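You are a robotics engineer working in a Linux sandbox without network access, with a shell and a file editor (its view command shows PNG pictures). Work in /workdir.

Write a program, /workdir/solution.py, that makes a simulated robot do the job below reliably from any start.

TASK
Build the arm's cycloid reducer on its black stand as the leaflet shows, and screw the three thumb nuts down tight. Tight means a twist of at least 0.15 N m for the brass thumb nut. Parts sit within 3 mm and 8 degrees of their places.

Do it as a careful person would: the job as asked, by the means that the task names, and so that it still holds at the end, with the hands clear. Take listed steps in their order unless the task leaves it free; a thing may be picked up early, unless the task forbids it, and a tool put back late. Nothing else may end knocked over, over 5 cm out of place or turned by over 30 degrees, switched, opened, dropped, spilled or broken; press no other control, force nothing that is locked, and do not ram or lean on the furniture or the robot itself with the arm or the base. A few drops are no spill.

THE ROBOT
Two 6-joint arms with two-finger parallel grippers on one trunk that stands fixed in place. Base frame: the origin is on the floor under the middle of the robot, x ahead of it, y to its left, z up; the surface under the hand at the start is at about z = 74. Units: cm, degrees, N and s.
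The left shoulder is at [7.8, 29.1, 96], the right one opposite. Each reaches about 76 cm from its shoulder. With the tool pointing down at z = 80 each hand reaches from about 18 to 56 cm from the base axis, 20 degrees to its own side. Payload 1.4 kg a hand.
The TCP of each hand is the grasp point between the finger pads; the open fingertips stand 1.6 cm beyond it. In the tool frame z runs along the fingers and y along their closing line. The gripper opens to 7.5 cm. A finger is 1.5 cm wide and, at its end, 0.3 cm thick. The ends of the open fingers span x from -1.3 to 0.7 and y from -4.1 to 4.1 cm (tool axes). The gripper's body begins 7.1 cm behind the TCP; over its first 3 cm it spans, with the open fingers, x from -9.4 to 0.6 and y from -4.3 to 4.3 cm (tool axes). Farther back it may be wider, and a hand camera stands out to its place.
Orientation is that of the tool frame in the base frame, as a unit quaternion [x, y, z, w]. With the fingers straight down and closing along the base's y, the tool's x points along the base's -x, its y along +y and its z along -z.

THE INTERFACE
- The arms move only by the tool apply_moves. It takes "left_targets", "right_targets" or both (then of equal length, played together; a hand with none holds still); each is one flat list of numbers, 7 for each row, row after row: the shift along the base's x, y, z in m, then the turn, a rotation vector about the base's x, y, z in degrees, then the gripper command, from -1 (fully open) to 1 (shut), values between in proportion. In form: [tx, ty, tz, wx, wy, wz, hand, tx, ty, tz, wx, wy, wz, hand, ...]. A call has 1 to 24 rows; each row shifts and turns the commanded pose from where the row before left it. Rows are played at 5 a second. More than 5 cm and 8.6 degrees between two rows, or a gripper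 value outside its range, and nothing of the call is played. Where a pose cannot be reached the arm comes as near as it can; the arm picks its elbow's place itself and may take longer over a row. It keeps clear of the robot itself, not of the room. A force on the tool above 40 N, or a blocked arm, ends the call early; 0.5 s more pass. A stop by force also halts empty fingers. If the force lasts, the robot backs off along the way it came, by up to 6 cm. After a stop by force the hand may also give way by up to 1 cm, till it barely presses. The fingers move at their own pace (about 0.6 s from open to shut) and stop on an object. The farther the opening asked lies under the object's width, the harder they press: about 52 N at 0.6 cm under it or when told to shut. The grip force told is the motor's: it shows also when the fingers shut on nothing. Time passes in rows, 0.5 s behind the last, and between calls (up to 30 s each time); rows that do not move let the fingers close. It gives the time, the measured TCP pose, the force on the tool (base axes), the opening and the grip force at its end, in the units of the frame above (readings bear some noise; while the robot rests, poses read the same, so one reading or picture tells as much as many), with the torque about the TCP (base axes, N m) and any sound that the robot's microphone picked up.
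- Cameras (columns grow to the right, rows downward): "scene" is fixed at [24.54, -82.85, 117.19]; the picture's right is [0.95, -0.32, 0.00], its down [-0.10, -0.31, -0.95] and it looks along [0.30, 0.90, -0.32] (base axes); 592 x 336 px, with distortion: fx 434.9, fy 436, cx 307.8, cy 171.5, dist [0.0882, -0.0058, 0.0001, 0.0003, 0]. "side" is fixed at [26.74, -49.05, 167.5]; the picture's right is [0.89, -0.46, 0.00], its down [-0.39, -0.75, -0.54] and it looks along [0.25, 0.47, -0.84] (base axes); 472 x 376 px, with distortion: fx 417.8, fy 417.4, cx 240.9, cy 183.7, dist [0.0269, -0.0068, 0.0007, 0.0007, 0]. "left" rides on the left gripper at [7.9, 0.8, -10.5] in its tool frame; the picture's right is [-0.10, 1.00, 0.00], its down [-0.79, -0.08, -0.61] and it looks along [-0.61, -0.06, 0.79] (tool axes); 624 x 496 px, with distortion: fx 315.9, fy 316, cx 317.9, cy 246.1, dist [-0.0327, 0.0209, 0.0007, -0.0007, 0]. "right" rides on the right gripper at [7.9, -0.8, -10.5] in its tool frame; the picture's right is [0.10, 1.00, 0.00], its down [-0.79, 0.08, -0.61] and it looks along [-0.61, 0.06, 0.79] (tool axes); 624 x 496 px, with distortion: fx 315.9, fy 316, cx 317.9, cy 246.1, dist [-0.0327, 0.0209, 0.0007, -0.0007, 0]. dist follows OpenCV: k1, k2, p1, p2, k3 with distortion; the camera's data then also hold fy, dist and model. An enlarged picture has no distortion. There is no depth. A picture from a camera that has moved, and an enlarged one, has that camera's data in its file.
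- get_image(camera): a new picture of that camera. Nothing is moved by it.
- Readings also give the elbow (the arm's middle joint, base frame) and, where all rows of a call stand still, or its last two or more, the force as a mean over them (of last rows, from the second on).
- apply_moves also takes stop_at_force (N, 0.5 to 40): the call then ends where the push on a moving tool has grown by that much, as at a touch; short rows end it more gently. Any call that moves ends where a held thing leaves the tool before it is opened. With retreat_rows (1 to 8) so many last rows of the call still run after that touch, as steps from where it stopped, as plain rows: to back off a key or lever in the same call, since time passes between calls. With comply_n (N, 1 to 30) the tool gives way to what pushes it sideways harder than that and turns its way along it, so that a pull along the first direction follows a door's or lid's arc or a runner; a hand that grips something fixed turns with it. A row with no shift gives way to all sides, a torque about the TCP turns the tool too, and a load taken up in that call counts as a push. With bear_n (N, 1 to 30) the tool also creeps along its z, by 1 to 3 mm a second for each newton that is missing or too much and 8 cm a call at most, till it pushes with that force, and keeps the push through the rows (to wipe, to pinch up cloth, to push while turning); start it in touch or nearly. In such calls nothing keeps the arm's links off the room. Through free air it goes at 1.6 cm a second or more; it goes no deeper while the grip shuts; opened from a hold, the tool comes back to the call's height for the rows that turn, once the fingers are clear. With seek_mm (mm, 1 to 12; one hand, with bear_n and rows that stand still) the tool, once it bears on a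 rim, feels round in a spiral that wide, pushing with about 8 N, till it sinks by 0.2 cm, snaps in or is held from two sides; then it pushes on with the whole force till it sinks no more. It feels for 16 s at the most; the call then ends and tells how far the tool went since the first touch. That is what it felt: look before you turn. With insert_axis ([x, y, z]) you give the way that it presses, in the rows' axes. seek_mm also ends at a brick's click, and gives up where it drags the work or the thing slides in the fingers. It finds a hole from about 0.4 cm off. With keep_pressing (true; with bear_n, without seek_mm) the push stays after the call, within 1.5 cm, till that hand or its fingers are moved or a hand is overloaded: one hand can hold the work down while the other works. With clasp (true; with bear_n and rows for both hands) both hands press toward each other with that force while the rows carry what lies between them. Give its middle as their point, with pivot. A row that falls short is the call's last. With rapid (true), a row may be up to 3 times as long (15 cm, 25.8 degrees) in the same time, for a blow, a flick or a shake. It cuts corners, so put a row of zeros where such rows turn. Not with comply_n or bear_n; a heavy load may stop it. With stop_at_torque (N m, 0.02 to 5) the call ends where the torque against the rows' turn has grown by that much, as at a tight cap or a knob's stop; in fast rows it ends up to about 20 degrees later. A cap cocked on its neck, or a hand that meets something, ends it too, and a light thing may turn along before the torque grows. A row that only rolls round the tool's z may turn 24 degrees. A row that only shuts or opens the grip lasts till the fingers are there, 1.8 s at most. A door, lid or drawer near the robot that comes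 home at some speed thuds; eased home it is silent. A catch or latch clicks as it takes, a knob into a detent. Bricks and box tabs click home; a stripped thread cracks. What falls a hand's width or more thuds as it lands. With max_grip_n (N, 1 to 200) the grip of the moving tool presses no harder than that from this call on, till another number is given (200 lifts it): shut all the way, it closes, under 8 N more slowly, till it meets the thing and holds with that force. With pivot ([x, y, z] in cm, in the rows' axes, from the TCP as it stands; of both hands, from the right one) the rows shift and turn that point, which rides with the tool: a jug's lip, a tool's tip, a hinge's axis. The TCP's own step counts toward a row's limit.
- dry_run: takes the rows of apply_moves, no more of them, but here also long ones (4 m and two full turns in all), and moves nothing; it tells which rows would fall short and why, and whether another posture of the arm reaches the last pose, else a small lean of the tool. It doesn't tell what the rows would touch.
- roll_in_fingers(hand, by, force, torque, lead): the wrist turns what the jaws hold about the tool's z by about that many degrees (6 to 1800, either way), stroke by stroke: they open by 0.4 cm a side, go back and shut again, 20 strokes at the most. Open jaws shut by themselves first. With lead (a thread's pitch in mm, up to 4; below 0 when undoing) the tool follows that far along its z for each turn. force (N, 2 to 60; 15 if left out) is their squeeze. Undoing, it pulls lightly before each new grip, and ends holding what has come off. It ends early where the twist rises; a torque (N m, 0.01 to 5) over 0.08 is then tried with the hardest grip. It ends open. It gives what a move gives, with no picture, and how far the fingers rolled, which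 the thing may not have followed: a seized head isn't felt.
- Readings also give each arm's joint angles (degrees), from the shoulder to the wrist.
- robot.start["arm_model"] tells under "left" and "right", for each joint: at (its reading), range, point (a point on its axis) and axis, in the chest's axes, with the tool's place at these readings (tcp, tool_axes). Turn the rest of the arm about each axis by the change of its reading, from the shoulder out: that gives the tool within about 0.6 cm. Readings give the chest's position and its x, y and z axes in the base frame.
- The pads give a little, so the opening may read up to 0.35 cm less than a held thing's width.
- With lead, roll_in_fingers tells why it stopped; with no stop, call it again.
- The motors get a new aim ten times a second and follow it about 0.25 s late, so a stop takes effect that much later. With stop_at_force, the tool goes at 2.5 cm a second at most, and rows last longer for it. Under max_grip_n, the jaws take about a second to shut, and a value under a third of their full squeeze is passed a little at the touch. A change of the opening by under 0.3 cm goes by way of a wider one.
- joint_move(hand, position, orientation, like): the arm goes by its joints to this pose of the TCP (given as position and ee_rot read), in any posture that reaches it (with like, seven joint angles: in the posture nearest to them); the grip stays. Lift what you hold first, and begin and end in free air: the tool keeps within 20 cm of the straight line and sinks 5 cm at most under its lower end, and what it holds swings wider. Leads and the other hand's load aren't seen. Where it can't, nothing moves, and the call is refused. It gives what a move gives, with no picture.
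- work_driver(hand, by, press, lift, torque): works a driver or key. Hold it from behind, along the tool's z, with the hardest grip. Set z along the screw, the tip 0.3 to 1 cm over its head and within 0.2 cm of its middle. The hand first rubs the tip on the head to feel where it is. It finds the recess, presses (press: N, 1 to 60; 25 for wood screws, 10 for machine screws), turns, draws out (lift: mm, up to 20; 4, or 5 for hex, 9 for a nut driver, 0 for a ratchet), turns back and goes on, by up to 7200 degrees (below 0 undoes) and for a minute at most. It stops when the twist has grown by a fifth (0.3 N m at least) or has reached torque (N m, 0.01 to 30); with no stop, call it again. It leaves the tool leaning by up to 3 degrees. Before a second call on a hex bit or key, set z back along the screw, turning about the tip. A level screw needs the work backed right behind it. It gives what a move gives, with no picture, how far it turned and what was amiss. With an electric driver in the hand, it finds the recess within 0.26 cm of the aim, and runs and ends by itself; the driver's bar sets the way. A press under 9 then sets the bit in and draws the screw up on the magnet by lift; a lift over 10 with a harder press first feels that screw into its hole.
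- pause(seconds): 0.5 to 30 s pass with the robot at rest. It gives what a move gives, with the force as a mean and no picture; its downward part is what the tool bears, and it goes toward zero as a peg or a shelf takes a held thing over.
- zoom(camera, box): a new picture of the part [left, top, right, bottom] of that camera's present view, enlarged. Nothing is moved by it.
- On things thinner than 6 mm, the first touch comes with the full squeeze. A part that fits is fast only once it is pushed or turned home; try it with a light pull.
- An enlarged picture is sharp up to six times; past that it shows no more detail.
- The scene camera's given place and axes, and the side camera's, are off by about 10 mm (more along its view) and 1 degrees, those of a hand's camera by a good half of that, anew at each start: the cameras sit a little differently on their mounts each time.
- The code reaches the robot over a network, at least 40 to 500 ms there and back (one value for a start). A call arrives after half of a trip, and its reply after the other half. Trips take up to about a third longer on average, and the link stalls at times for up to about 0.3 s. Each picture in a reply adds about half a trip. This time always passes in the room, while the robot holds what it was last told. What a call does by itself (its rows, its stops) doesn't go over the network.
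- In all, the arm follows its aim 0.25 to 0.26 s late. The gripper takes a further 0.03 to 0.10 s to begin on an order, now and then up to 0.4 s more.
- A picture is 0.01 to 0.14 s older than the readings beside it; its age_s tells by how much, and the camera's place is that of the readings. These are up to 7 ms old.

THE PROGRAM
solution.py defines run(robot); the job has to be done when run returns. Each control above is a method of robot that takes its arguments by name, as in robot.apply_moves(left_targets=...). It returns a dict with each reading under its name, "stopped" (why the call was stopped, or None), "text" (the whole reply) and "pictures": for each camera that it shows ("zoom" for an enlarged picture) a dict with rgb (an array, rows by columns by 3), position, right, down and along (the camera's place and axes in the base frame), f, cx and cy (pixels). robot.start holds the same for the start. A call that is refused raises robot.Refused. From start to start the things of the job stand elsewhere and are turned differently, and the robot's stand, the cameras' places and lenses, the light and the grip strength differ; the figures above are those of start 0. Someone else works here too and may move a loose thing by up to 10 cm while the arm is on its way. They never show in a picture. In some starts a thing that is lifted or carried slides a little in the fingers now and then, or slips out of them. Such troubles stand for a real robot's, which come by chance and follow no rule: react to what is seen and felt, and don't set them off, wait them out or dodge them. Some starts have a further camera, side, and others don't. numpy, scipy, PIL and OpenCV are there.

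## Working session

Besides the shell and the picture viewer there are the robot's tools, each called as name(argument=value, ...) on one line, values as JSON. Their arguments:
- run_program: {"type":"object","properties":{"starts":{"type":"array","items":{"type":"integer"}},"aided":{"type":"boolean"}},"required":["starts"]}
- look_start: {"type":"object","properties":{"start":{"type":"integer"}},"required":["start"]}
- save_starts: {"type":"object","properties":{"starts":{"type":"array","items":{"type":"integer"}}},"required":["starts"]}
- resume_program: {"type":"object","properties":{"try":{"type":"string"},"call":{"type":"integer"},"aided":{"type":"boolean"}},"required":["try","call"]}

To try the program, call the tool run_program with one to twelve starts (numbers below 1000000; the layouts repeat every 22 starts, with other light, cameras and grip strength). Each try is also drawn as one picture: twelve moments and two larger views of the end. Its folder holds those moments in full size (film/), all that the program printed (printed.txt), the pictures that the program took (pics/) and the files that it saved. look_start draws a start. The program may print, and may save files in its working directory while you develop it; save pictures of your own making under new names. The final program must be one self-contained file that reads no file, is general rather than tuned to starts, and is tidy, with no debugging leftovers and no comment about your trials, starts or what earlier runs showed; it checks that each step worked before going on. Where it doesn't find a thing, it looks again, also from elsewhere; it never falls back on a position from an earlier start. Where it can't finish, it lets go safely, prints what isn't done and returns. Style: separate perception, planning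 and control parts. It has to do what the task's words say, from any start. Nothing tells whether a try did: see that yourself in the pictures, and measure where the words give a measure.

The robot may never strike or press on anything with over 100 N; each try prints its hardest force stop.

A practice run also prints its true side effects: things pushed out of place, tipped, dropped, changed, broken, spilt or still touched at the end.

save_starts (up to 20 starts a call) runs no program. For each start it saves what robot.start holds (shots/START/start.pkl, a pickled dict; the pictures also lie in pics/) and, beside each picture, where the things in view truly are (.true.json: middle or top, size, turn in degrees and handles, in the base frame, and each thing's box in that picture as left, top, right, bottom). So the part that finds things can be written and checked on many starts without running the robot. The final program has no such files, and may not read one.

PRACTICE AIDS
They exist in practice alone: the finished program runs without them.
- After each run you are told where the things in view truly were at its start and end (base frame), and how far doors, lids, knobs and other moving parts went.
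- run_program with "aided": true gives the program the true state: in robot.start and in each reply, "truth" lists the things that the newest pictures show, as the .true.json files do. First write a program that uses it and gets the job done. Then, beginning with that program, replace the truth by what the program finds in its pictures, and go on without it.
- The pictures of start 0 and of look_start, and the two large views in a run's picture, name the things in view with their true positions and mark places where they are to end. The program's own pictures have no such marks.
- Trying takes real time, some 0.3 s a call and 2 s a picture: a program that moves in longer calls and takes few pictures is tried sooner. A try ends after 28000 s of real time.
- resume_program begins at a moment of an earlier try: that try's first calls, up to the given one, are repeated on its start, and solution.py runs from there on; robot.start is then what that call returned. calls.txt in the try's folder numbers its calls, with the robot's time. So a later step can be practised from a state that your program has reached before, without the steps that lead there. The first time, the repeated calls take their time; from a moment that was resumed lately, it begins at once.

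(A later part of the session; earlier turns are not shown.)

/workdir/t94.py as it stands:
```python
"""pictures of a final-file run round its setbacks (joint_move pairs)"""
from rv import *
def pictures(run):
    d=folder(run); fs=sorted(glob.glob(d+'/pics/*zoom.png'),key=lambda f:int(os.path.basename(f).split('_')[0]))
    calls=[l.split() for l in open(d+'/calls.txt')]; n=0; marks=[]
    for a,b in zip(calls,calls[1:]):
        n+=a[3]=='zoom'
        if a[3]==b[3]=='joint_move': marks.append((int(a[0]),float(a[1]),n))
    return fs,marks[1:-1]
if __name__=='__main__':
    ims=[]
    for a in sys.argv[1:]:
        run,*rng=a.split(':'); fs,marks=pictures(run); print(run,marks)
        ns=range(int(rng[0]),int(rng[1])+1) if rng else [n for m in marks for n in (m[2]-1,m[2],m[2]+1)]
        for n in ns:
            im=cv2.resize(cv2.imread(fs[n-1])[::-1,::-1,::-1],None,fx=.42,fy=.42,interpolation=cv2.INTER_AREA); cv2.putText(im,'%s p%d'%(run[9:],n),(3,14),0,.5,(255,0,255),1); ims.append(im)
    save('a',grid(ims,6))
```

run_program(starts=[114,136,101,103,104,105,106,107,108,124,132,160])

```text
start 114: the program ran to its end; ended at 1383 s after 533 calls; force stops 0; side effects: none; picture: runs/045_start114/film.png
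truly, at the start (base frame, cm): eccentric cam middle [36.7, 0.6, 74.5], turned -153.0 degrees; small red bearing middle [35.3, 16.4, 74.5], turned 90.0 degrees; lobed disc middle [61.6, 19.3, 74.5], turned 123.0 degrees; bronze roller middle [65.2, -15.6, 74.9], turned -141.0 degrees; bronze roller middle [50.9, 22.9, 74.9], turned 104.0 degrees; bronze roller middle [64.4, -19.8, 74.9], turned -3.0 degrees; bronze roller middle [65.4, -1.9, 74.9], turned -161.0 degrees; bronze roller middle [38.2, -29.2, 74.6], turned -179.0 degrees; bronze roller middle [50.0, 27.7, 74.9], turned 31.0 degrees; bronze roller middle [40.3, -13.2, 75.9], turned 118.0 degrees; bronze roller middle [66.5, -26.5, 74.9], turned -73.0 degrees; output flange middle [38.6, 26.4, 76.1], turned -91.0 degrees; large black bearing middle [56.4, 39.7, 74.5], turned 117.0 degrees; reducer cover middle [22.4, 18.4, 75.0], turned -179.0 degrees; white spacer middle [49.4, -21.2, 74.9], turned 150.0 degrees; white spacer middle [37.0, -5.3, 74.9], turned -134.0 degrees
truly, at the end (base frame, cm): eccentric cam middle [48.5, 5.8, 80.7], turned -90.0 degrees; small red bearing middle [48.5, 5.9, 80.7], turned 83.0 degrees; lobed disc middle [48.5, 5.8, 80.7], turned 115.0 degrees; bronze roller middle [48.5, 2.6, 81.1], turned -111.0 degrees; bronze roller middle [46.1, 3.6, 81.1], turned 73.0 degrees; bronze roller middle [50.9, 8.4, 81.1], turned 32.0 degrees; bronze roller middle [46.1, 8.4, 81.1], turned -119.0 degrees; bronze roller middle [48.5, 9.4, 81.1], turned -36.0 degrees; bronze roller middle [50.9, 3.6, 81.1], turned -6.0 degrees; bronze roller middle [51.9, 6.0, 81.1], turned 135.0 degrees; bronze roller middle [45.1, 6.0, 81.1], turned -38.0 degrees; output flange middle [39.6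, 24.3, 75.9], turned 125.0 degrees; large black bearing middle [56.4, 39.7, 74.5], turned 117.0 degrees; reducer cover middle [22.4, 18.4, 75.0], turned -179.0 degrees; white spacer middle [49.4, -21.2, 74.9], turned 150.0 degrees; white spacer middle [37.0, -5.3, 74.9], turned -134.0 degrees
Setback: the bronze roller is not where it was
Setback: stopped in row 11 (left hand): the held thing left the tool; the commanded pose is now the measured one
Setback: the output flange does not sit well in the fingers
Setback: stopped in row 9 (left hand): the held thing left the tool; the commanded pose is now the measured one
Setback: the output flange is not where it was
Setback: the output flange is not where it was
Setback: the output flange is not where it was
Setback: the output flange is not where it was
Setback: the output flange is not where it was
Not done: 1 x output flange not fitted; 1 x large black bearing not fitted; 3 x white spacer not fitted; 1 x cover not fitted; 3 x brass thumb nut not fitted; 3 x brass thumb nut not tightened

start 136: the program ran to its end; ended at 2086 s after 855 calls; force stops 0; side effects: none; picture: runs/045_start136/film.png
truly, at the start (base frame, cm): eccentric cam middle [36.7, 0.5, 74.5], turned -153.0 degrees; small red bearing middle [35.3, 16.4, 74.5], turned 90.0 degrees; lobed disc middle [61.6, 19.3, 74.5], turned 123.0 degrees; bronze roller middle [65.2, -15.7, 74.9], turned -141.0 degrees; bronze roller middle [50.9, 22.8, 74.9], turned 104.0 degrees; bronze roller middle [64.4, -19.9, 74.9], turned -3.0 degrees; bronze roller middle [65.4, -1.9, 74.9], turned -161.0 degrees; bronze roller middle [38.1, -29.2, 74.6], turned -179.0 degrees; bronze roller middle [50.0, 27.7, 74.9], turned 31.0 degrees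; bronze roller middle [40.3, -13.2, 75.9], turned 118.0 degrees; bronze roller middle [66.5, -26.6, 74.9], turned -73.0 degrees; output flange middle [38.6, 26.4, 76.1], turned -91.0 degrees; large black bearing middle [56.4, 39.6, 74.5], turned 117.0 degrees; reducer cover middle [22.4, 18.4, 75.0], turned -179.0 degrees; white spacer middle [49.4, -21.3, 74.9], turned 150.0 degrees; white spacer middle [37.0, -5.3, 74.9], turned -134.0 degrees
truly, at the end (base frame, cm): eccentric cam middle [48.5, 5.8, 80.7], turned -93.0 degrees; small red bearing middle [48.5, 5.8, 80.7], turned 83.0 degrees; lobed disc middle [48.6, 5.8, 80.7], turned 166.0 degrees; bronze roller middle [50.9, 8.4, 81.1], turned -110.0 degrees; bronze roller middle [50.9, 3.6, 81.1], turned 86.0 degrees; bronze roller middle [45.1, 6.0, 81.1], turned 27.0 degrees; bronze roller middle [46.1, 8.4, 81.1], turned -109.0 degrees; bronze roller middle [48.5, 9.4, 81.1], turned -3.0 degrees; bronze roller middle [46.1, 3.6, 81.1], turned 1.0 degrees; bronze roller middle [51.9, 6.0, 81.1], turned 147.0 degrees; bronze roller middle [48.5, 2.6, 81.1], turned -37.0 degrees; output flange middle [48.5, 6.0, 82.6], turned -91.0 degrees; large black bearing middle [48.5, 6.0, 82.2], turned 61.0 degrees; reducer cover middle [50.0, 6.0, 83.1], turned -90.0 degrees; white spacer middle [45.4, 0.6, 81.1], turned 173.0 degrees; white spacer middle [54.7, 6.0, 81.1], turned -109.0 degrees
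The reducer is built and its nuts are tight.

start 101: the program ran to its end; ended at 2180 s after 998 calls; force stops 0; side effects: none; picture: runs/045_start101/film.png
truly, at the start (base frame, cm): eccentric cam middle [35.3, -3.1, 74.5], turned -47.0 degrees; small red bearing middle [55.0, -4.4, 74.5], turned -72.0 degrees; lobed disc middle [48.9, 21.6, 74.5], turned -76.0 degrees; bronze roller middle [44.5, 22.9, 74.6], turned -106.0 degrees; bronze roller middle [36.9, 11.0, 74.9], turned 7.0 degrees; bronze roller middle [36.5, 1.0, 74.9], turned -121.0 degrees; bronze roller middle [46.3, -11.6, 75.9], turned -18.0 degrees; bronze roller middle [33.1, 14.2, 74.9], turned 144.0 degrees; bronze roller middle [56.5, -8.6, 74.9], turned -167.0 degrees; bronze roller middle [58.9, 11.7, 74.9], turned -43.0 degrees; bronze roller middle [62.0, 4.6, 74.9], turned 41.0 degrees; output flange middle [26.5, 11.7, 76.1], turned 141.0 degrees; large black bearing middle [30.1, 20.0, 74.5], turned -133.0 degrees; reducer cover middle [67.1, 21.6, 75.0], turned -5.0 degrees; white spacer middle [41.9, -5.5, 74.9], turned 25.0 degrees; white spacer middle [66.6, -8.9, 74.9], turned -119.0 degrees
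truly, at the end (base frame, cm): eccentric cam middle [48.5, 5.8, 80.7], turned -90.0 degrees; small red bearing middle [48.5, 5.8, 80.7], turned -115.0 degrees; lobed disc middle [48.4, 5.9, 80.7], turned -38.0 degrees; bronze roller middle [48.5, 9.5, 81.1], turned -76.0 degrees; bronze roller middle [50.9, 3.6, 81.1], turned 6.0 degrees; bronze roller middle [45.1, 6.0, 81.1], turned -104.0 degrees; bronze roller middle [48.5, 2.6, 81.1], turned 3.0 degrees; bronze roller middle [51.9, 6.0, 81.1], turned 150.0 degrees; bronze roller middle [50.9, 8.5, 81.1], turned -103.0 degrees; bronze roller middle [46.1, 3.6, 81.1], turned -63.0 degrees; bronze roller middle [46.1, 8.5, 81.1], turned 76.0 degrees; output flange middle [48.5, 6.0, 82.6], turned 117.0 degrees; large black bearing middle [48.5, 6.0, 82.2], turned -114.0 degrees; reducer cover middle [47.7, 7.3, 83.1], turned 30.0 degrees; white spacer middle [45.4, 11.4, 81.1], turned 68.0 degrees; white spacer middle [45.4, 0.7, 81.1], turned -89.0 degrees
Setback: the eccentric cam is not where it was
Setback: stopped in row 10 (left hand): the held thing left the tool; the commanded pose is now the measured one
Setback: the fingers do not get down to the lobed disc
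Setback: the bronze roller is not where it was
The reducer is built and its nuts are tight.

start 103: the program ran to its end; ended at 1960 s after 915 calls; force stops 0; side effects: none; picture: runs/045_start103/film.png
truly, at the start (base frame, cm): eccentric cam middle [35.8, 3.0, 74.5], turned 61.0 degrees; small red bearing middle [62.1, 9.4, 74.5], turned -19.0 degrees; lobed disc middle [45.1, 42.0, 74.5], turned 42.0 degrees; bronze roller middle [65.8, -3.0, 74.9], turned -47.0 degrees; bronze roller middle [54.6, -25.2, 74.9], turned 174.0 degrees; bronze roller middle [61.8, 1.2, 74.9], turned 77.0 degrees; bronze roller middle [65.8, -15.7, 74.9], turned 109.0 degrees; bronze roller middle [43.6, 16.4, 74.6], turned -179.0 degrees; bronze roller middle [37.4, -1.9, 74.9], turned 70.0 degrees; bronze roller middle [54.7, -19.8, 74.9], turned 102.0 degrees; bronze roller middle [56.7, -33.2, 74.9], turned 40.0 degrees; output flange middle [43.9, 26.5, 76.1], turned 114.0 degrees; large black bearing middle [29.6, 12.4, 74.5], turned -143.0 degrees; reducer cover middle [67.1, 31.9, 75.0], turned 39.0 degrees; white spacer middle [60.5, -22.4, 74.9], turned -8.0 degrees; white spacer middle [59.1, -10.6, 74.9], turned -92.0 degrees
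truly, at the end (base frame, cm): eccentric cam middle [48.5, 5.8, 80.7], turned -92.0 degrees; small red bearing middle [48.5, 5.9, 80.7], turned -23.0 degrees; lobed disc middle [48.5, 6.0, 80.7], turned -89.0 degrees; bronze roller middle [50.9, 8.4, 81.1], turned -5.0 degrees; bronze roller middle [50.9, 3.6, 81.1], turned -156.0 degrees; bronze roller middle [48.5, 9.4, 81.1], turned 62.0 degrees; bronze roller middle [48.5, 2.6, 81.1], turned 140.0 degrees; bronze roller middle [46.1, 8.4, 81.1], turned -51.0 degrees; bronze roller middle [46.1, 3.6, 81.1], turned 94.0 degrees; bronze roller middle [45.1, 6.0, 81.1], turned 128.0 degrees; bronze roller middle [51.9, 6.0, 81.1], turned 83.0 degrees; output flange middle [48.5, 6.0, 82.6], turned 65.0 degrees; large black bearing middle [48.5, 6.0, 82.2], turned -148.0 degrees; reducer cover middle [47.8, 7.3, 83.1], turned 30.0 degrees; white spacer middle [45.4, 0.6, 81.1], turned 22.0 degrees; white spacer middle [45.4, 11.4, 81.1], turned -68.0 degrees
The reducer is built and its nuts are tight.

start 104: the program ran to its end; ended at 1993 s after 942 calls; force stops 0; side effects: none; picture: runs/045_start104/film.png
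truly, at the start (base frame, cm): eccentric cam middle [61.1, -8.2, 74.5], turned 11.0 degrees; small red bearing middle [25.3, 34.4, 74.5], turned 106.0 degrees; lobed disc middle [55.9, 21.6, 74.5], turned -106.0 degrees; bronze roller middle [33.9, -23.6, 74.9], turned 114.0 degrees; bronze roller middle [61.2, -26.4, 74.9], turned 118.0 degrees; bronze roller middle [51.1, -9.2, 74.9], turned -26.0 degrees; bronze roller middle [46.9, -4.7, 74.6], turned -180.0 degrees; bronze roller middle [20.4, -17.1, 74.9], turned -169.0 degrees; bronze roller middle [49.3, -12.9, 74.9], turned 46.0 degrees; bronze roller middle [52.6, -14.3, 74.9], turned -18.0 degrees; bronze roller middle [62.1, -12.1, 74.9], turned 161.0 degrees; output flange middle [53.1, 38.5, 76.1], turned -32.0 degrees; large black bearing middle [46.1, 24.6, 74.5], turned -105.0 degrees; reducer cover middle [27.5, 16.6, 75.0], turned -132.0 degrees; white spacer middle [64.4, -17.0, 74.9], turned -33.0 degrees; white spacer middle [62.5, 10.8, 74.9], turned -124.0 degrees
truly, at the end (base frame, cm): eccentric cam middle [48.5, 5.8, 80.7], turned -94.0 degrees; small red bearing middle [48.5, 5.8, 80.7], turned 3.0 degrees; lobed disc middle [48.5, 5.9, 80.7], turned -143.0 degrees; bronze roller middle [46.1, 3.6, 81.1], turned 137.0 degrees; bronze roller middle [45.1, 6.0, 81.1], turned 154.0 degrees; bronze roller middle [51.9, 6.0, 81.1], turned -15.0 degrees; bronze roller middle [48.5, 9.4, 81.1], turned 61.0 degrees; bronze roller middle [46.1, 8.4, 81.1], turned -98.0 degrees; bronze roller middle [50.9, 3.6, 81.1], turned 66.0 degrees; bronze roller middle [48.5, 2.6, 81.1], turned 0.0 degrees; bronze roller middle [50.9, 8.4, 81.1], turned 179.0 degrees; output flange middle [48.5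, 6.0, 82.6], turned -40.0 degrees; large black bearing middle [48.5, 6.0, 82.2], turned -123.0 degrees; reducer cover middle [50.0, 6.0, 83.1], turned -90.0 degrees; white spacer middle [45.4, 11.4, 81.1], turned -4.0 degrees; white spacer middle [45.4, 0.7, 81.1], turned -130.0 degrees
The reducer is built and its nuts are tight.

start 105: the program ran to its end; ended at 1742 s after 871 calls; force stops 0; side effects: none; picture: runs/045_start105/film.png
truly, at the start (base frame, cm): eccentric cam middle [36.8, 28.4, 74.5], turned 134.0 degrees; small red bearing middle [66.1, 8.3, 74.5], turned 109.0 degrees; lobed disc middle [55.4, 25.0, 74.5], turned -85.0 degrees; bronze roller middle [56.7, -18.7, 74.9], turned -101.0 degrees; bronze roller middle [60.9, -18.2, 74.9], turned 27.0 degrees; bronze roller middle [61.4, 10.0, 74.9], turned 79.0 degrees; bronze roller middle [42.4, -4.8, 74.9], turned -175.0 degrees; bronze roller middle [66.1, -7.7, 74.9], turned 95.0 degrees; bronze roller middle [30.8, -20.3, 74.9], turned 114.0 degrees; bronze roller middle [37.5, -4.2, 74.9], turned 123.0 degrees; bronze roller middle [42.2, -9.1, 75.9], turned -142.0 degrees; output flange middle [31.1, 32.4, 76.1], turned -93.0 degrees; large black bearing middle [50.5, 41.4, 74.5], turned 85.0 degrees; reducer cover middle [31.5, 9.2, 75.0], turned -44.0 degrees; white spacer middle [66.5, -2.8, 74.9], turned -86.0 degrees; white spacer middle [53.7, -23.1, 74.9], turned -93.0 degrees
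truly, at the end (base frame, cm): eccentric cam middle [48.5, 5.8, 80.7], turned -91.0 degrees; small red bearing middle [48.5, 5.8, 80.7], turned 139.0 degrees; lobed disc middle [48.5, 5.9, 80.7], turned -91.0 degrees; bronze roller middle [48.5, 2.6, 81.1], turned -70.0 degrees; bronze roller middle [50.9, 8.4, 81.1], turned 49.0 degrees; bronze roller middle [46.1, 8.4, 81.1], turned 96.0 degrees; bronze roller middle [45.1, 6.0, 81.1], turned -146.0 degrees; bronze roller middle [48.5, 9.4, 81.1], turned 114.0 degrees; bronze roller middle [51.9, 6.0, 81.1], turned 149.0 degrees; bronze roller middle [46.1, 3.6, 81.1], turned 141.0 degrees; bronze roller middle [50.9, 3.6, 81.1], turned -119.0 degrees; output flange middle [48.5, 6.0, 82.6], turned -90.0 degrees; large black bearing middle [48.4, 6.0, 82.2], turned 41.0 degrees; reducer cover middle [47.7, 7.4, 83.1], turned 30.0 degrees; white spacer middle [45.4, 0.7, 81.1], turned -43.0 degrees; white spacer middle [45.4, 11.4, 81.1], turned -53.0 degrees
The reducer is built and its nuts are tight.

start 106: the program ran to its end; ended at 2221 s after 1022 calls; force stops 0; side effects: none; picture: runs/045_start106/film.png
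truly, at the start (base frame, cm): eccentric cam middle [44.8, 27.4, 74.5], turned 162.0 degrees; small red bearing middle [28.4, 7.1, 74.5], turned 130.0 degrees; lobed disc middle [70.2, -11.0, 74.5], turned 135.0 degrees; bronze roller middle [39.6, -29.0, 74.9], turned 71.0 degrees; bronze roller middle [68.4, -21.1, 74.9], turned 126.0 degrees; bronze roller middle [37.3, -33.5, 74.9], turned -88.0 degrees; bronze roller middle [55.9, -32.3, 74.9], turned -100.0 degrees; bronze roller middle [59.8, -15.7, 74.9], turned 54.0 degrees; bronze roller middle [45.3, -28.1, 75.9], turned -34.0 degrees; bronze roller middle [62.5, -36.8, 74.9], turned -69.0 degrees; bronze roller middle [59.2, -35.4, 74.9], turned 22.0 degrees; output flange middle [32.7, 29.1, 76.1], turned -115.0 degrees; large black bearing middle [50.5, 19.2, 74.5], turned -80.0 degrees; reducer cover middle [66.4, 16.2, 75.0], turned 120.0 degrees; white spacer middle [38.7, -3.1, 74.9], turned -91.0 degrees; white spacer middle [56.2, -18.1, 74.9], turned 73.0 degrees
truly, at the end (base frame, cm): eccentric cam middle [53.5, -4.2, 80.7], turned -91.0 degrees; small red bearing middle [53.5, -4.2, 80.7], turned 103.0 degrees; lobed disc middle [53.5, -4.2, 80.7], turned 115.0 degrees; bronze roller middle [56.9, -4.0, 81.1], turned 97.0 degrees; bronze roller middle [53.5, -0.6, 81.1], turned 153.0 degrees; bronze roller middle [51.1, -1.6, 81.1], turned -43.0 degrees; bronze roller middle [51.1, -6.4, 81.1], turned -66.0 degrees; bronze roller middle [55.9, -6.4, 81.1], turned 61.0 degrees; bronze roller middle [50.1, -4.0, 81.1], turned -6.0 degrees; bronze roller middle [55.9, -1.6, 81.1], turned -30.0 degrees; bronze roller middle [53.5, -7.4, 81.1], turned 47.0 degrees; output flange middle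 [53.5, -4.0, 82.6], turned -142.0 degrees; large black bearing middle [53.5, -4.0, 82.2], turned -108.0 degrees; reducer cover middle [52.7, -2.7, 83.1], turned 30.0 degrees; white spacer middle [59.7, -4.0, 81.1], turned -107.0 degrees; white spacer middle [50.4, 1.4, 81.1], turned 94.0 degrees
Setback: stopped in row 8 (right hand): the held thing left the tool; the commanded pose is now the measured one
The reducer is built and its nuts are tight.

start 107: the program ran to its end; ended at 2154 s after 901 calls; force stops 0; side effects: none; picture: runs/045_start107/film.png
truly, at the start (base frame, cm): eccentric cam middle [44.4, 39.5, 74.5], turned 35.0 degrees; small red bearing middle [54.4, 42.7, 74.5], turned 10.0 degrees; lobed disc middle [43.3, 46.8, 74.5], turned 103.0 degrees; bronze roller middle [67.8, -9.1, 74.9], turned -72.0 degrees; bronze roller middle [30.4, -5.4, 74.9], turned 35.0 degrees; bronze roller middle [32.4, 18.9, 74.9], turned -170.0 degrees; bronze roller middle [37.3, 1.1, 74.9], turned -117.0 degrees; bronze roller middle [46.3, 25.4, 74.9], turned 32.0 degrees; bronze roller middle [26.8, 3.5, 74.9], turned 100.0 degrees; bronze roller middle [54.9, -19.0, 74.9], turned -145.0 degrees; bronze roller middle [30.1, 9.0, 74.9], turned 167.0 degrees; output flange middle [63.1, 8.7, 76.1], turned -146.0 degrees; large black bearing middle [36.0, 11.4, 74.5], turned 4.0 degrees; reducer cover middle [77.1, 19.9, 75.0], turned 120.0 degrees; white spacer middle [32.4, -10.4, 74.9], turned -74.0 degrees; white spacer middle [48.5, 0.7, 74.9], turned 150.0 degrees
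truly, at the end (base frame, cm): eccentric cam middle [48.5, 10.8, 80.7], turned -88.0 degrees; small red bearing middle [48.5, 10.8, 80.7], turned -24.0 degrees; lobed disc middle [48.5, 10.8, 80.7], turned 64.0 degrees; bronze roller middle [48.5, 14.4, 81.1], turned -17.0 degrees; bronze roller middle [46.1, 8.6, 81.1], turned 66.0 degrees; bronze roller middle [45.1, 11.0, 81.1], turned -174.0 degrees; bronze roller middle [51.9, 11.0, 81.1], turned -99.0 degrees; bronze roller middle [50.9, 8.6, 81.1], turned 9.0 degrees; bronze roller middle [50.9, 13.4, 81.1], turned 145.0 degrees; bronze roller middle [46.1, 13.4, 81.1], turned -108.0 degrees; bronze roller middle [48.5, 7.6, 81.1], turned -174.0 degrees; output flange middle [48.5, 11.0, 82.6], turned -141.0 degrees; large black bearing middle [48.5, 11.0, 82.2], turned -7.0 degrees; reducer cover middle [47.7, 9.7, 83.1], turned 150.0 degrees; white spacer middle [54.7, 11.0, 81.1], turned -36.0 degrees; white spacer middle [45.4, 16.4, 81.1], turned 127.0 degrees
The reducer is built and its nuts are tight.

start 108: the program ran to its end; ended at 2045 s after 924 calls; force stops 0; side effects: none; picture: runs/045_start108/film.png
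truly, at the start (base frame, cm): eccentric cam middle [43.4, 20.1, 74.5], turned 41.0 degrees; small red bearing middle [50.6, 19.4, 74.5], turned -132.0 degrees; lobed disc middle [32.9, 25.0, 74.5], turned -173.0 degrees; bronze roller middle [58.9, 17.1, 74.9], turned 91.0 degrees; bronze roller middle [57.3, -6.9, 74.9], turned -4.0 degrees; bronze roller middle [54.0, -9.4, 74.9], turned -109.0 degrees; bronze roller middle [58.9, 1.0, 74.6], turned 91.0 degrees; bronze roller middle [40.2, -4.0, 74.9], turned -51.0 degrees; bronze roller middle [54.0, -24.8, 74.9], turned 131.0 degrees; bronze roller middle [51.8, -13.4, 74.9], turned 164.0 degrees; bronze roller middle [69.3, -17.1, 74.9], turned -46.0 degrees; output flange middle [43.3, 30.4, 76.1], turned -114.0 degrees; large black bearing middle [40.0, 40.5, 74.5], turned 83.0 degrees; reducer cover middle [70.3, 19.3, 75.0], turned 74.0 degrees; white spacer middle [36.3, 19.0, 74.9], turned 76.0 degrees; white spacer middle [57.4, -15.0, 74.9], turned -85.0 degrees
truly, at the end (base frame, cm): eccentric cam middle [48.5, 5.8, 80.7], turned -92.0 degrees; small red bearing middle [48.4, 5.8, 80.7], turned -148.0 degrees; lobed disc middle [48.6, 5.9, 80.7], turned -141.0 degrees; bronze roller middle [46.1, 3.6, 81.1], turned 73.0 degrees; bronze roller middle [50.9, 8.4, 81.1], turned 16.0 degrees; bronze roller middle [45.1, 6.0, 81.1], turned -87.0 degrees; bronze roller middle [48.5, 9.4, 81.1], turned -103.0 degrees; bronze roller middle [51.9, 6.0, 81.1], turned -54.0 degrees; bronze roller middle [48.5, 2.6, 81.1], turned 168.0 degrees; bronze roller middle [50.9, 3.6, 81.1], turned 179.0 degrees; bronze roller middle [46.1, 8.4, 81.1], turned 9.0 degrees; output flange middle [48.5, 6.0,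 82.6], turned -141.0 degrees; large black bearing middle [48.4, 6.0, 82.2], turned 37.0 degrees; reducer cover middle [47.7, 7.4, 83.1], turned 30.0 degrees; white spacer middle [54.7, 6.0, 81.1], turned 73.0 degrees; white spacer middle [45.4, 11.4, 81.1], turned -59.0 degrees
The reducer is built and its nuts are tight.

start 124: the program ran to its end; ended at 2668 s after 1224 calls; force stops 0; side effects: none; picture: runs/045_start124/film.png
truly, at the start (base frame, cm): eccentric cam middle [51.1, 29.9, 74.5], turned 0.0 degrees; small red bearing middle [50.4, 20.9, 74.5], turned 170.0 degrees; lobed disc middle [34.6, 5.5, 74.5], turned -4.0 degrees; bronze roller middle [59.0, -31.2, 74.9], turned 83.0 degrees; bronze roller middle [49.5, -38.7, 74.9], turned -128.0 degrees; bronze roller middle [37.6, -13.0, 74.9], turned 67.0 degrees; bronze roller middle [48.4, 5.5, 74.6], turned -90.0 degrees; bronze roller middle [46.8, -8.7, 74.9], turned -157.0 degrees; bronze roller middle [50.5, -31.8, 74.9], turned 36.0 degrees; bronze roller middle [60.2, -14.4, 74.9], turned -47.0 degrees; bronze roller middle [46.6, 2.2, 74.9], turned 19.0 degrees; output flange middle [72.2, 32.3, 76.1], turned -4.0 degrees; large black bearing middle [43.8, 38.1, 74.5], turned -110.0 degrees; reducer cover middle [75.6, 16.9, 75.0], turned 59.0 degrees; white spacer middle [59.4, -35.9, 74.9], turned -5.0 degrees; white spacer middle [36.2, -23.3, 74.9], turned 171.0 degrees
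truly, at the end (base frame, cm): eccentric cam middle [58.5, 0.8, 80.7], turned -89.0 degrees; small red bearing middle [58.5, 0.8, 80.7], turned 161.0 degrees; lobed disc middle [58.4, 0.8, 80.7], turned 13.0 degrees; bronze roller middle [56.1, -1.4, 81.1], turned 112.0 degrees; bronze roller middle [56.1, 3.4, 81.1], turned -88.0 degrees; bronze roller middle [55.1, 1.0, 81.1], turned 96.0 degrees; bronze roller middle [58.5, 4.4, 81.1], turned 59.0 degrees; bronze roller middle [60.9, 3.4, 81.1], turned -134.0 degrees; bronze roller middle [61.9, 1.0, 81.1], turned 64.0 degrees; bronze roller middle [60.9, -1.4, 81.1], turned -42.0 degrees; bronze roller middle [58.5, -2.4, 81.1], turned -2.0 degrees; output flange middle [58.5, 1.0, 82.6], turned -38.0 degrees; large black bearing middle [58.5, 1.0, 82.2], turned -147.0 degrees; reducer cover middle [57.7, 2.3, 83.1], turned 30.0 degrees; white spacer middle [64.7, 1.0, 81.1], turned 24.0 degrees; white spacer middle [55.4, -4.4, 81.1], turned -179.0 degrees
The reducer is built and its nuts are tight.

start 132: the program ran to its end; ended at 1854 s after 941 calls; force stops 0; side effects: none; picture: runs/045_start132/film.png
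truly, at the start (base frame, cm): eccentric cam middle [41.4, 19.0, 74.5], turned 7.0 degrees; small red bearing middle [26.5, -0.8, 74.5], turned 127.0 degrees; lobed disc middle [55.3, 38.6, 74.5], turned -25.0 degrees; bronze roller middle [33.9, 9.0, 74.9], turned 54.0 degrees; bronze roller middle [49.7, -18.8, 74.9], turned -14.0 degrees; bronze roller middle [49.5, -5.4, 74.9], turned -179.0 degrees; bronze roller middle [32.0, -17.4, 74.9], turned -54.0 degrees; bronze roller middle [53.7, -6.0, 74.9], turned -45.0 degrees; bronze roller middle [40.2, -20.6, 75.9], turned -166.0 degrees; bronze roller middle [36.8, 3.1, 74.9], turned 52.0 degrees; bronze roller middle [59.0, -1.7, 74.9], turned -89.0 degrees; output flange middle [35.5, 20.1, 76.1], turned 113.0 degrees; large black bearing middle [46.6, 27.7, 74.5], turned -23.0 degrees; reducer cover middle [72.4, 19.7, 75.0], turned 25.0 degrees; white spacer middle [51.5, -29.3, 74.9], turned -133.0 degrees; white spacer middle [58.6, -18.6, 74.9], turned 95.0 degrees
truly, at the end (base frame, cm): eccentric cam middle [48.5, 5.8, 80.7], turned -93.0 degrees; small red bearing middle [48.4, 5.8, 80.7], turned 164.0 degrees; lobed disc middle [48.4, 5.8, 80.7], turned -38.0 degrees; bronze roller middle [46.1, 3.6, 81.1], turned 60.0 degrees; bronze roller middle [48.5, 2.6, 81.1], turned 10.0 degrees; bronze roller middle [45.1, 6.0, 81.1], turned -166.0 degrees; bronze roller middle [51.9, 6.0, 81.1], turned -17.0 degrees; bronze roller middle [46.1, 8.4, 81.1], turned -38.0 degrees; bronze roller middle [50.9, 8.4, 81.1], turned -141.0 degrees; bronze roller middle [50.9, 3.6, 81.1], turned 64.0 degrees; bronze roller middle [48.5, 9.4, 81.1], turned -170.0 degrees; output flange middle [48.5, 6.0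, 82.6], turned 116.0 degrees; large black bearing middle [48.5, 6.0, 82.2], turned -43.0 degrees; reducer cover middle [47.7, 7.3, 83.1], turned 30.0 degrees; white spacer middle [45.4, 0.6, 81.1], turned -97.0 degrees; white spacer middle [45.4, 11.4, 81.1], turned 123.0 degrees
Setback: the bronze roller is not where it was
The reducer is built and its nuts are tight.

start 160: the program ran to its end; ended at 2074 s after 957 calls; force stops 0; side effects: none; picture: runs/045_start160/film.png
truly, at the start (base frame, cm): eccentric cam middle [65.1, 6.3, 74.5], turned 31.0 degrees; small red bearing middle [48.5, 11.2, 74.5], turned 58.0 degrees; lobed disc middle [33.9, -9.8, 74.5], turned -6.0 degrees; bronze roller middle [40.7, -42.8, 74.9], turned -70.0 degrees; bronze roller middle [58.5, -35.6, 74.9], turned 66.0 degrees; bronze roller middle [35.7, -18.1, 74.6], turned 49.0 degrees; bronze roller middle [27.0, -21.9, 74.9], turned -101.0 degrees; bronze roller middle [35.3, -37.9, 74.9], turned -157.0 degrees; bronze roller middle [56.4, -28.2, 74.9], turned 30.0 degrees; bronze roller middle [39.1, -57.1, 74.9], turned -66.0 degrees; bronze roller middle [42.5, -48.1, 74.9], turned -144.0 degrees; output flange middle [63.9, -8.4, 76.1], turned 61.0 degrees; large black bearing middle [45.0, 2.2, 74.5], turned -111.0 degrees; reducer cover middle [77.3, -19.1, 75.0], turned -75.0 degrees; white spacer middle [35.6, -27.3, 74.9], turned 49.0 degrees; white spacer middle [17.2, -47.7, 74.9], turned -84.0 degrees
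truly, at the end (base frame, cm): eccentric cam middle [45.4, -23.1, 80.7], turned -136.0 degrees; small red bearing middle [45.4, -23.1, 80.7], turned 27.0 degrees; lobed disc middle [45.5, -23.0, 80.7], turned -84.0 degrees; bronze roller middle [43.2, -20.6, 81.1], turned -34.0 degrees; bronze roller middle [49.0, -23.0, 81.1], turned 82.0 degrees; bronze roller middle [48.0, -20.6, 81.1], turned -53.0 degrees; bronze roller middle [43.2, -25.4, 81.1], turned -145.0 degrees; bronze roller middle [42.2, -23.0, 81.1], turned -134.0 degrees; bronze roller middle [45.6, -19.6, 81.1], turned -13.0 degrees; bronze roller middle [45.6, -26.4, 81.1], turned -19.0 degrees; bronze roller middle [48.0, -25.4, 81.1], turned -116.0 degrees; output flange middle [45.6, -23.0, 82.6], turned 71.0 degrees; large black bearing middle [45.6, -23.0, 82.2], turned -130.0 degrees; reducer cover middle [46.7, -24.1, 83.1], turned -135.0 degrees; white spacer middle [47.2, -17.0, 81.1], turned 18.0 degrees; white spacer middle [39.6, -24.6, 81.1], turned -73.0 degrees
The reducer is built and its nuts are tight.
```

View /workdir/runs/045_start114/film.png

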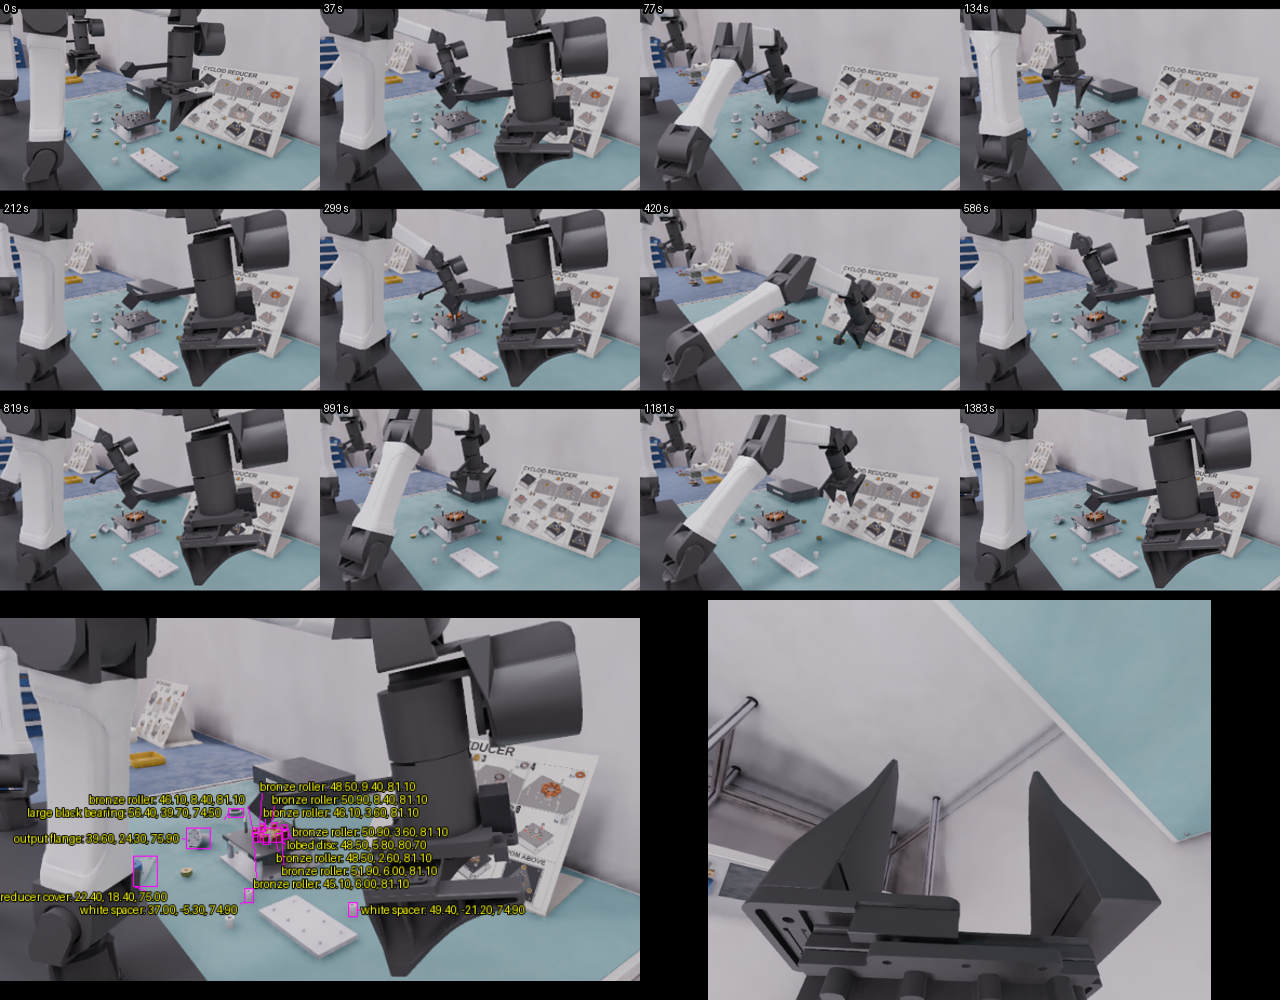

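```bash
cd /workdir && cp solution.py final_045.py && rm -rf src_045 && cp -r src src_045; python t94.py 045_start114; ls runs/045_start114/pics/*zoom.png | wc -l; tail -90 runs/045_start114/calls.txt | cut -c1-110
```

```text
045_start114 [(271, 577.2, 102), (369, 820.2, 131), (428, 1063.2, 151), (433, 1073.1, 151), (448, 1123.4, 156), (474, 1216.2, 166), (489, 1261.6, 171), (520, 1351.7, 184)]
188
444 1100.7 s zoom
445 1116.8 s apply_moves
446 1120.5 s apply_moves
447 1120.7 s zoom
448 1123.4 s joint_move
449 1124.3 s joint_move
450 1125.5 s apply_moves
451 1129.7 s apply_moves
452 1129.8 s zoom
453 1130.2 s zoom
454 1137.0 s apply_moves
455 1140.9 s apply_moves
456 1144.5 s apply_moves
457 1144.7 s zoom
458 1150.6 s apply_moves
459 1150.7 s zoom
460 1159.6 s apply_moves
461 1159.7 s zoom
462 1166.9 s apply_moves
463 1167.0 s zoom
464 1174.8 s apply_moves
465 1174.9 s zoom
466 1180.8 s apply_moves
467 1180.9 s zoom
468 1193.2 s apply_moves
469 1193.3 s zoom
470 1206.3 s apply_moves
471 1209.6 s apply_moves
472 1213.3 s apply_moves
473 1213.5 s zoom
474 1216.2 s joint_move
475 1217.1 s joint_move
476 1218.5 s apply_moves
477 1222.6 s apply_moves
478 1222.7 s zoom
479 1223.1 s zoom
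480 1229.4 s apply_moves
481 1233.3 s apply_moves
482 1237.0 s apply_moves
483 1237.1 s zoom
484 1242.3 s apply_moves
485 1242.5 s zoom
486 1255.7 s apply_moves
487 1259.4 s apply_moves
488 1259.5 s zoom
489 1261.6 s joint_move
490 1262.5 s joint_move
491 1263.7 s apply_moves
492 1267.6 s apply_moves
493 1267.7 s zoom
494 1268.0 s zoom
495 1274.2 s apply_moves
496 1278.0 s apply_moves
497 1281.7 s apply_moves
498 1281.8 s zoom
499 1287.0 s apply_moves
500 1287.2 s zoom
501 1294.1 s apply_moves
502 1294.2 s zoom
503 1299.8 s apply_moves
504 1299.9 s zoom
505 1306.8 s apply_moves
506 1307.0 s zoom
507 1313.0 s apply_moves
508 1315.9 s apply_moves
509 1316.0 s zoom
510 1319.7 s apply_moves
511 1319.8 s zoom
512 1326.1 s apply_moves
513 1326.3 s zoom
514 1330.1 s apply_moves
515 1330.2 s zoom
516 1336.8 s apply_moves
517 1337.0 s zoom
518 1349.3 s apply_moves
519 1349.5 s zoom
520 1351.7 s joint_move
521 1352.5 s joint_move
522 1353.8 s apply_moves
523 1358.1 s apply_moves
524 1358.3 s zoom
525 1358.7 s zoom
526 1362.8 s apply_moves
527 1363.0 s zoom
528 1374.8 s apply_moves
529 1374.9 s zoom
530 1377.5 s joint_move
531 1378.4 s joint_move
532 1379.7 s apply_moves
533 1383.1 s apply_moves
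```

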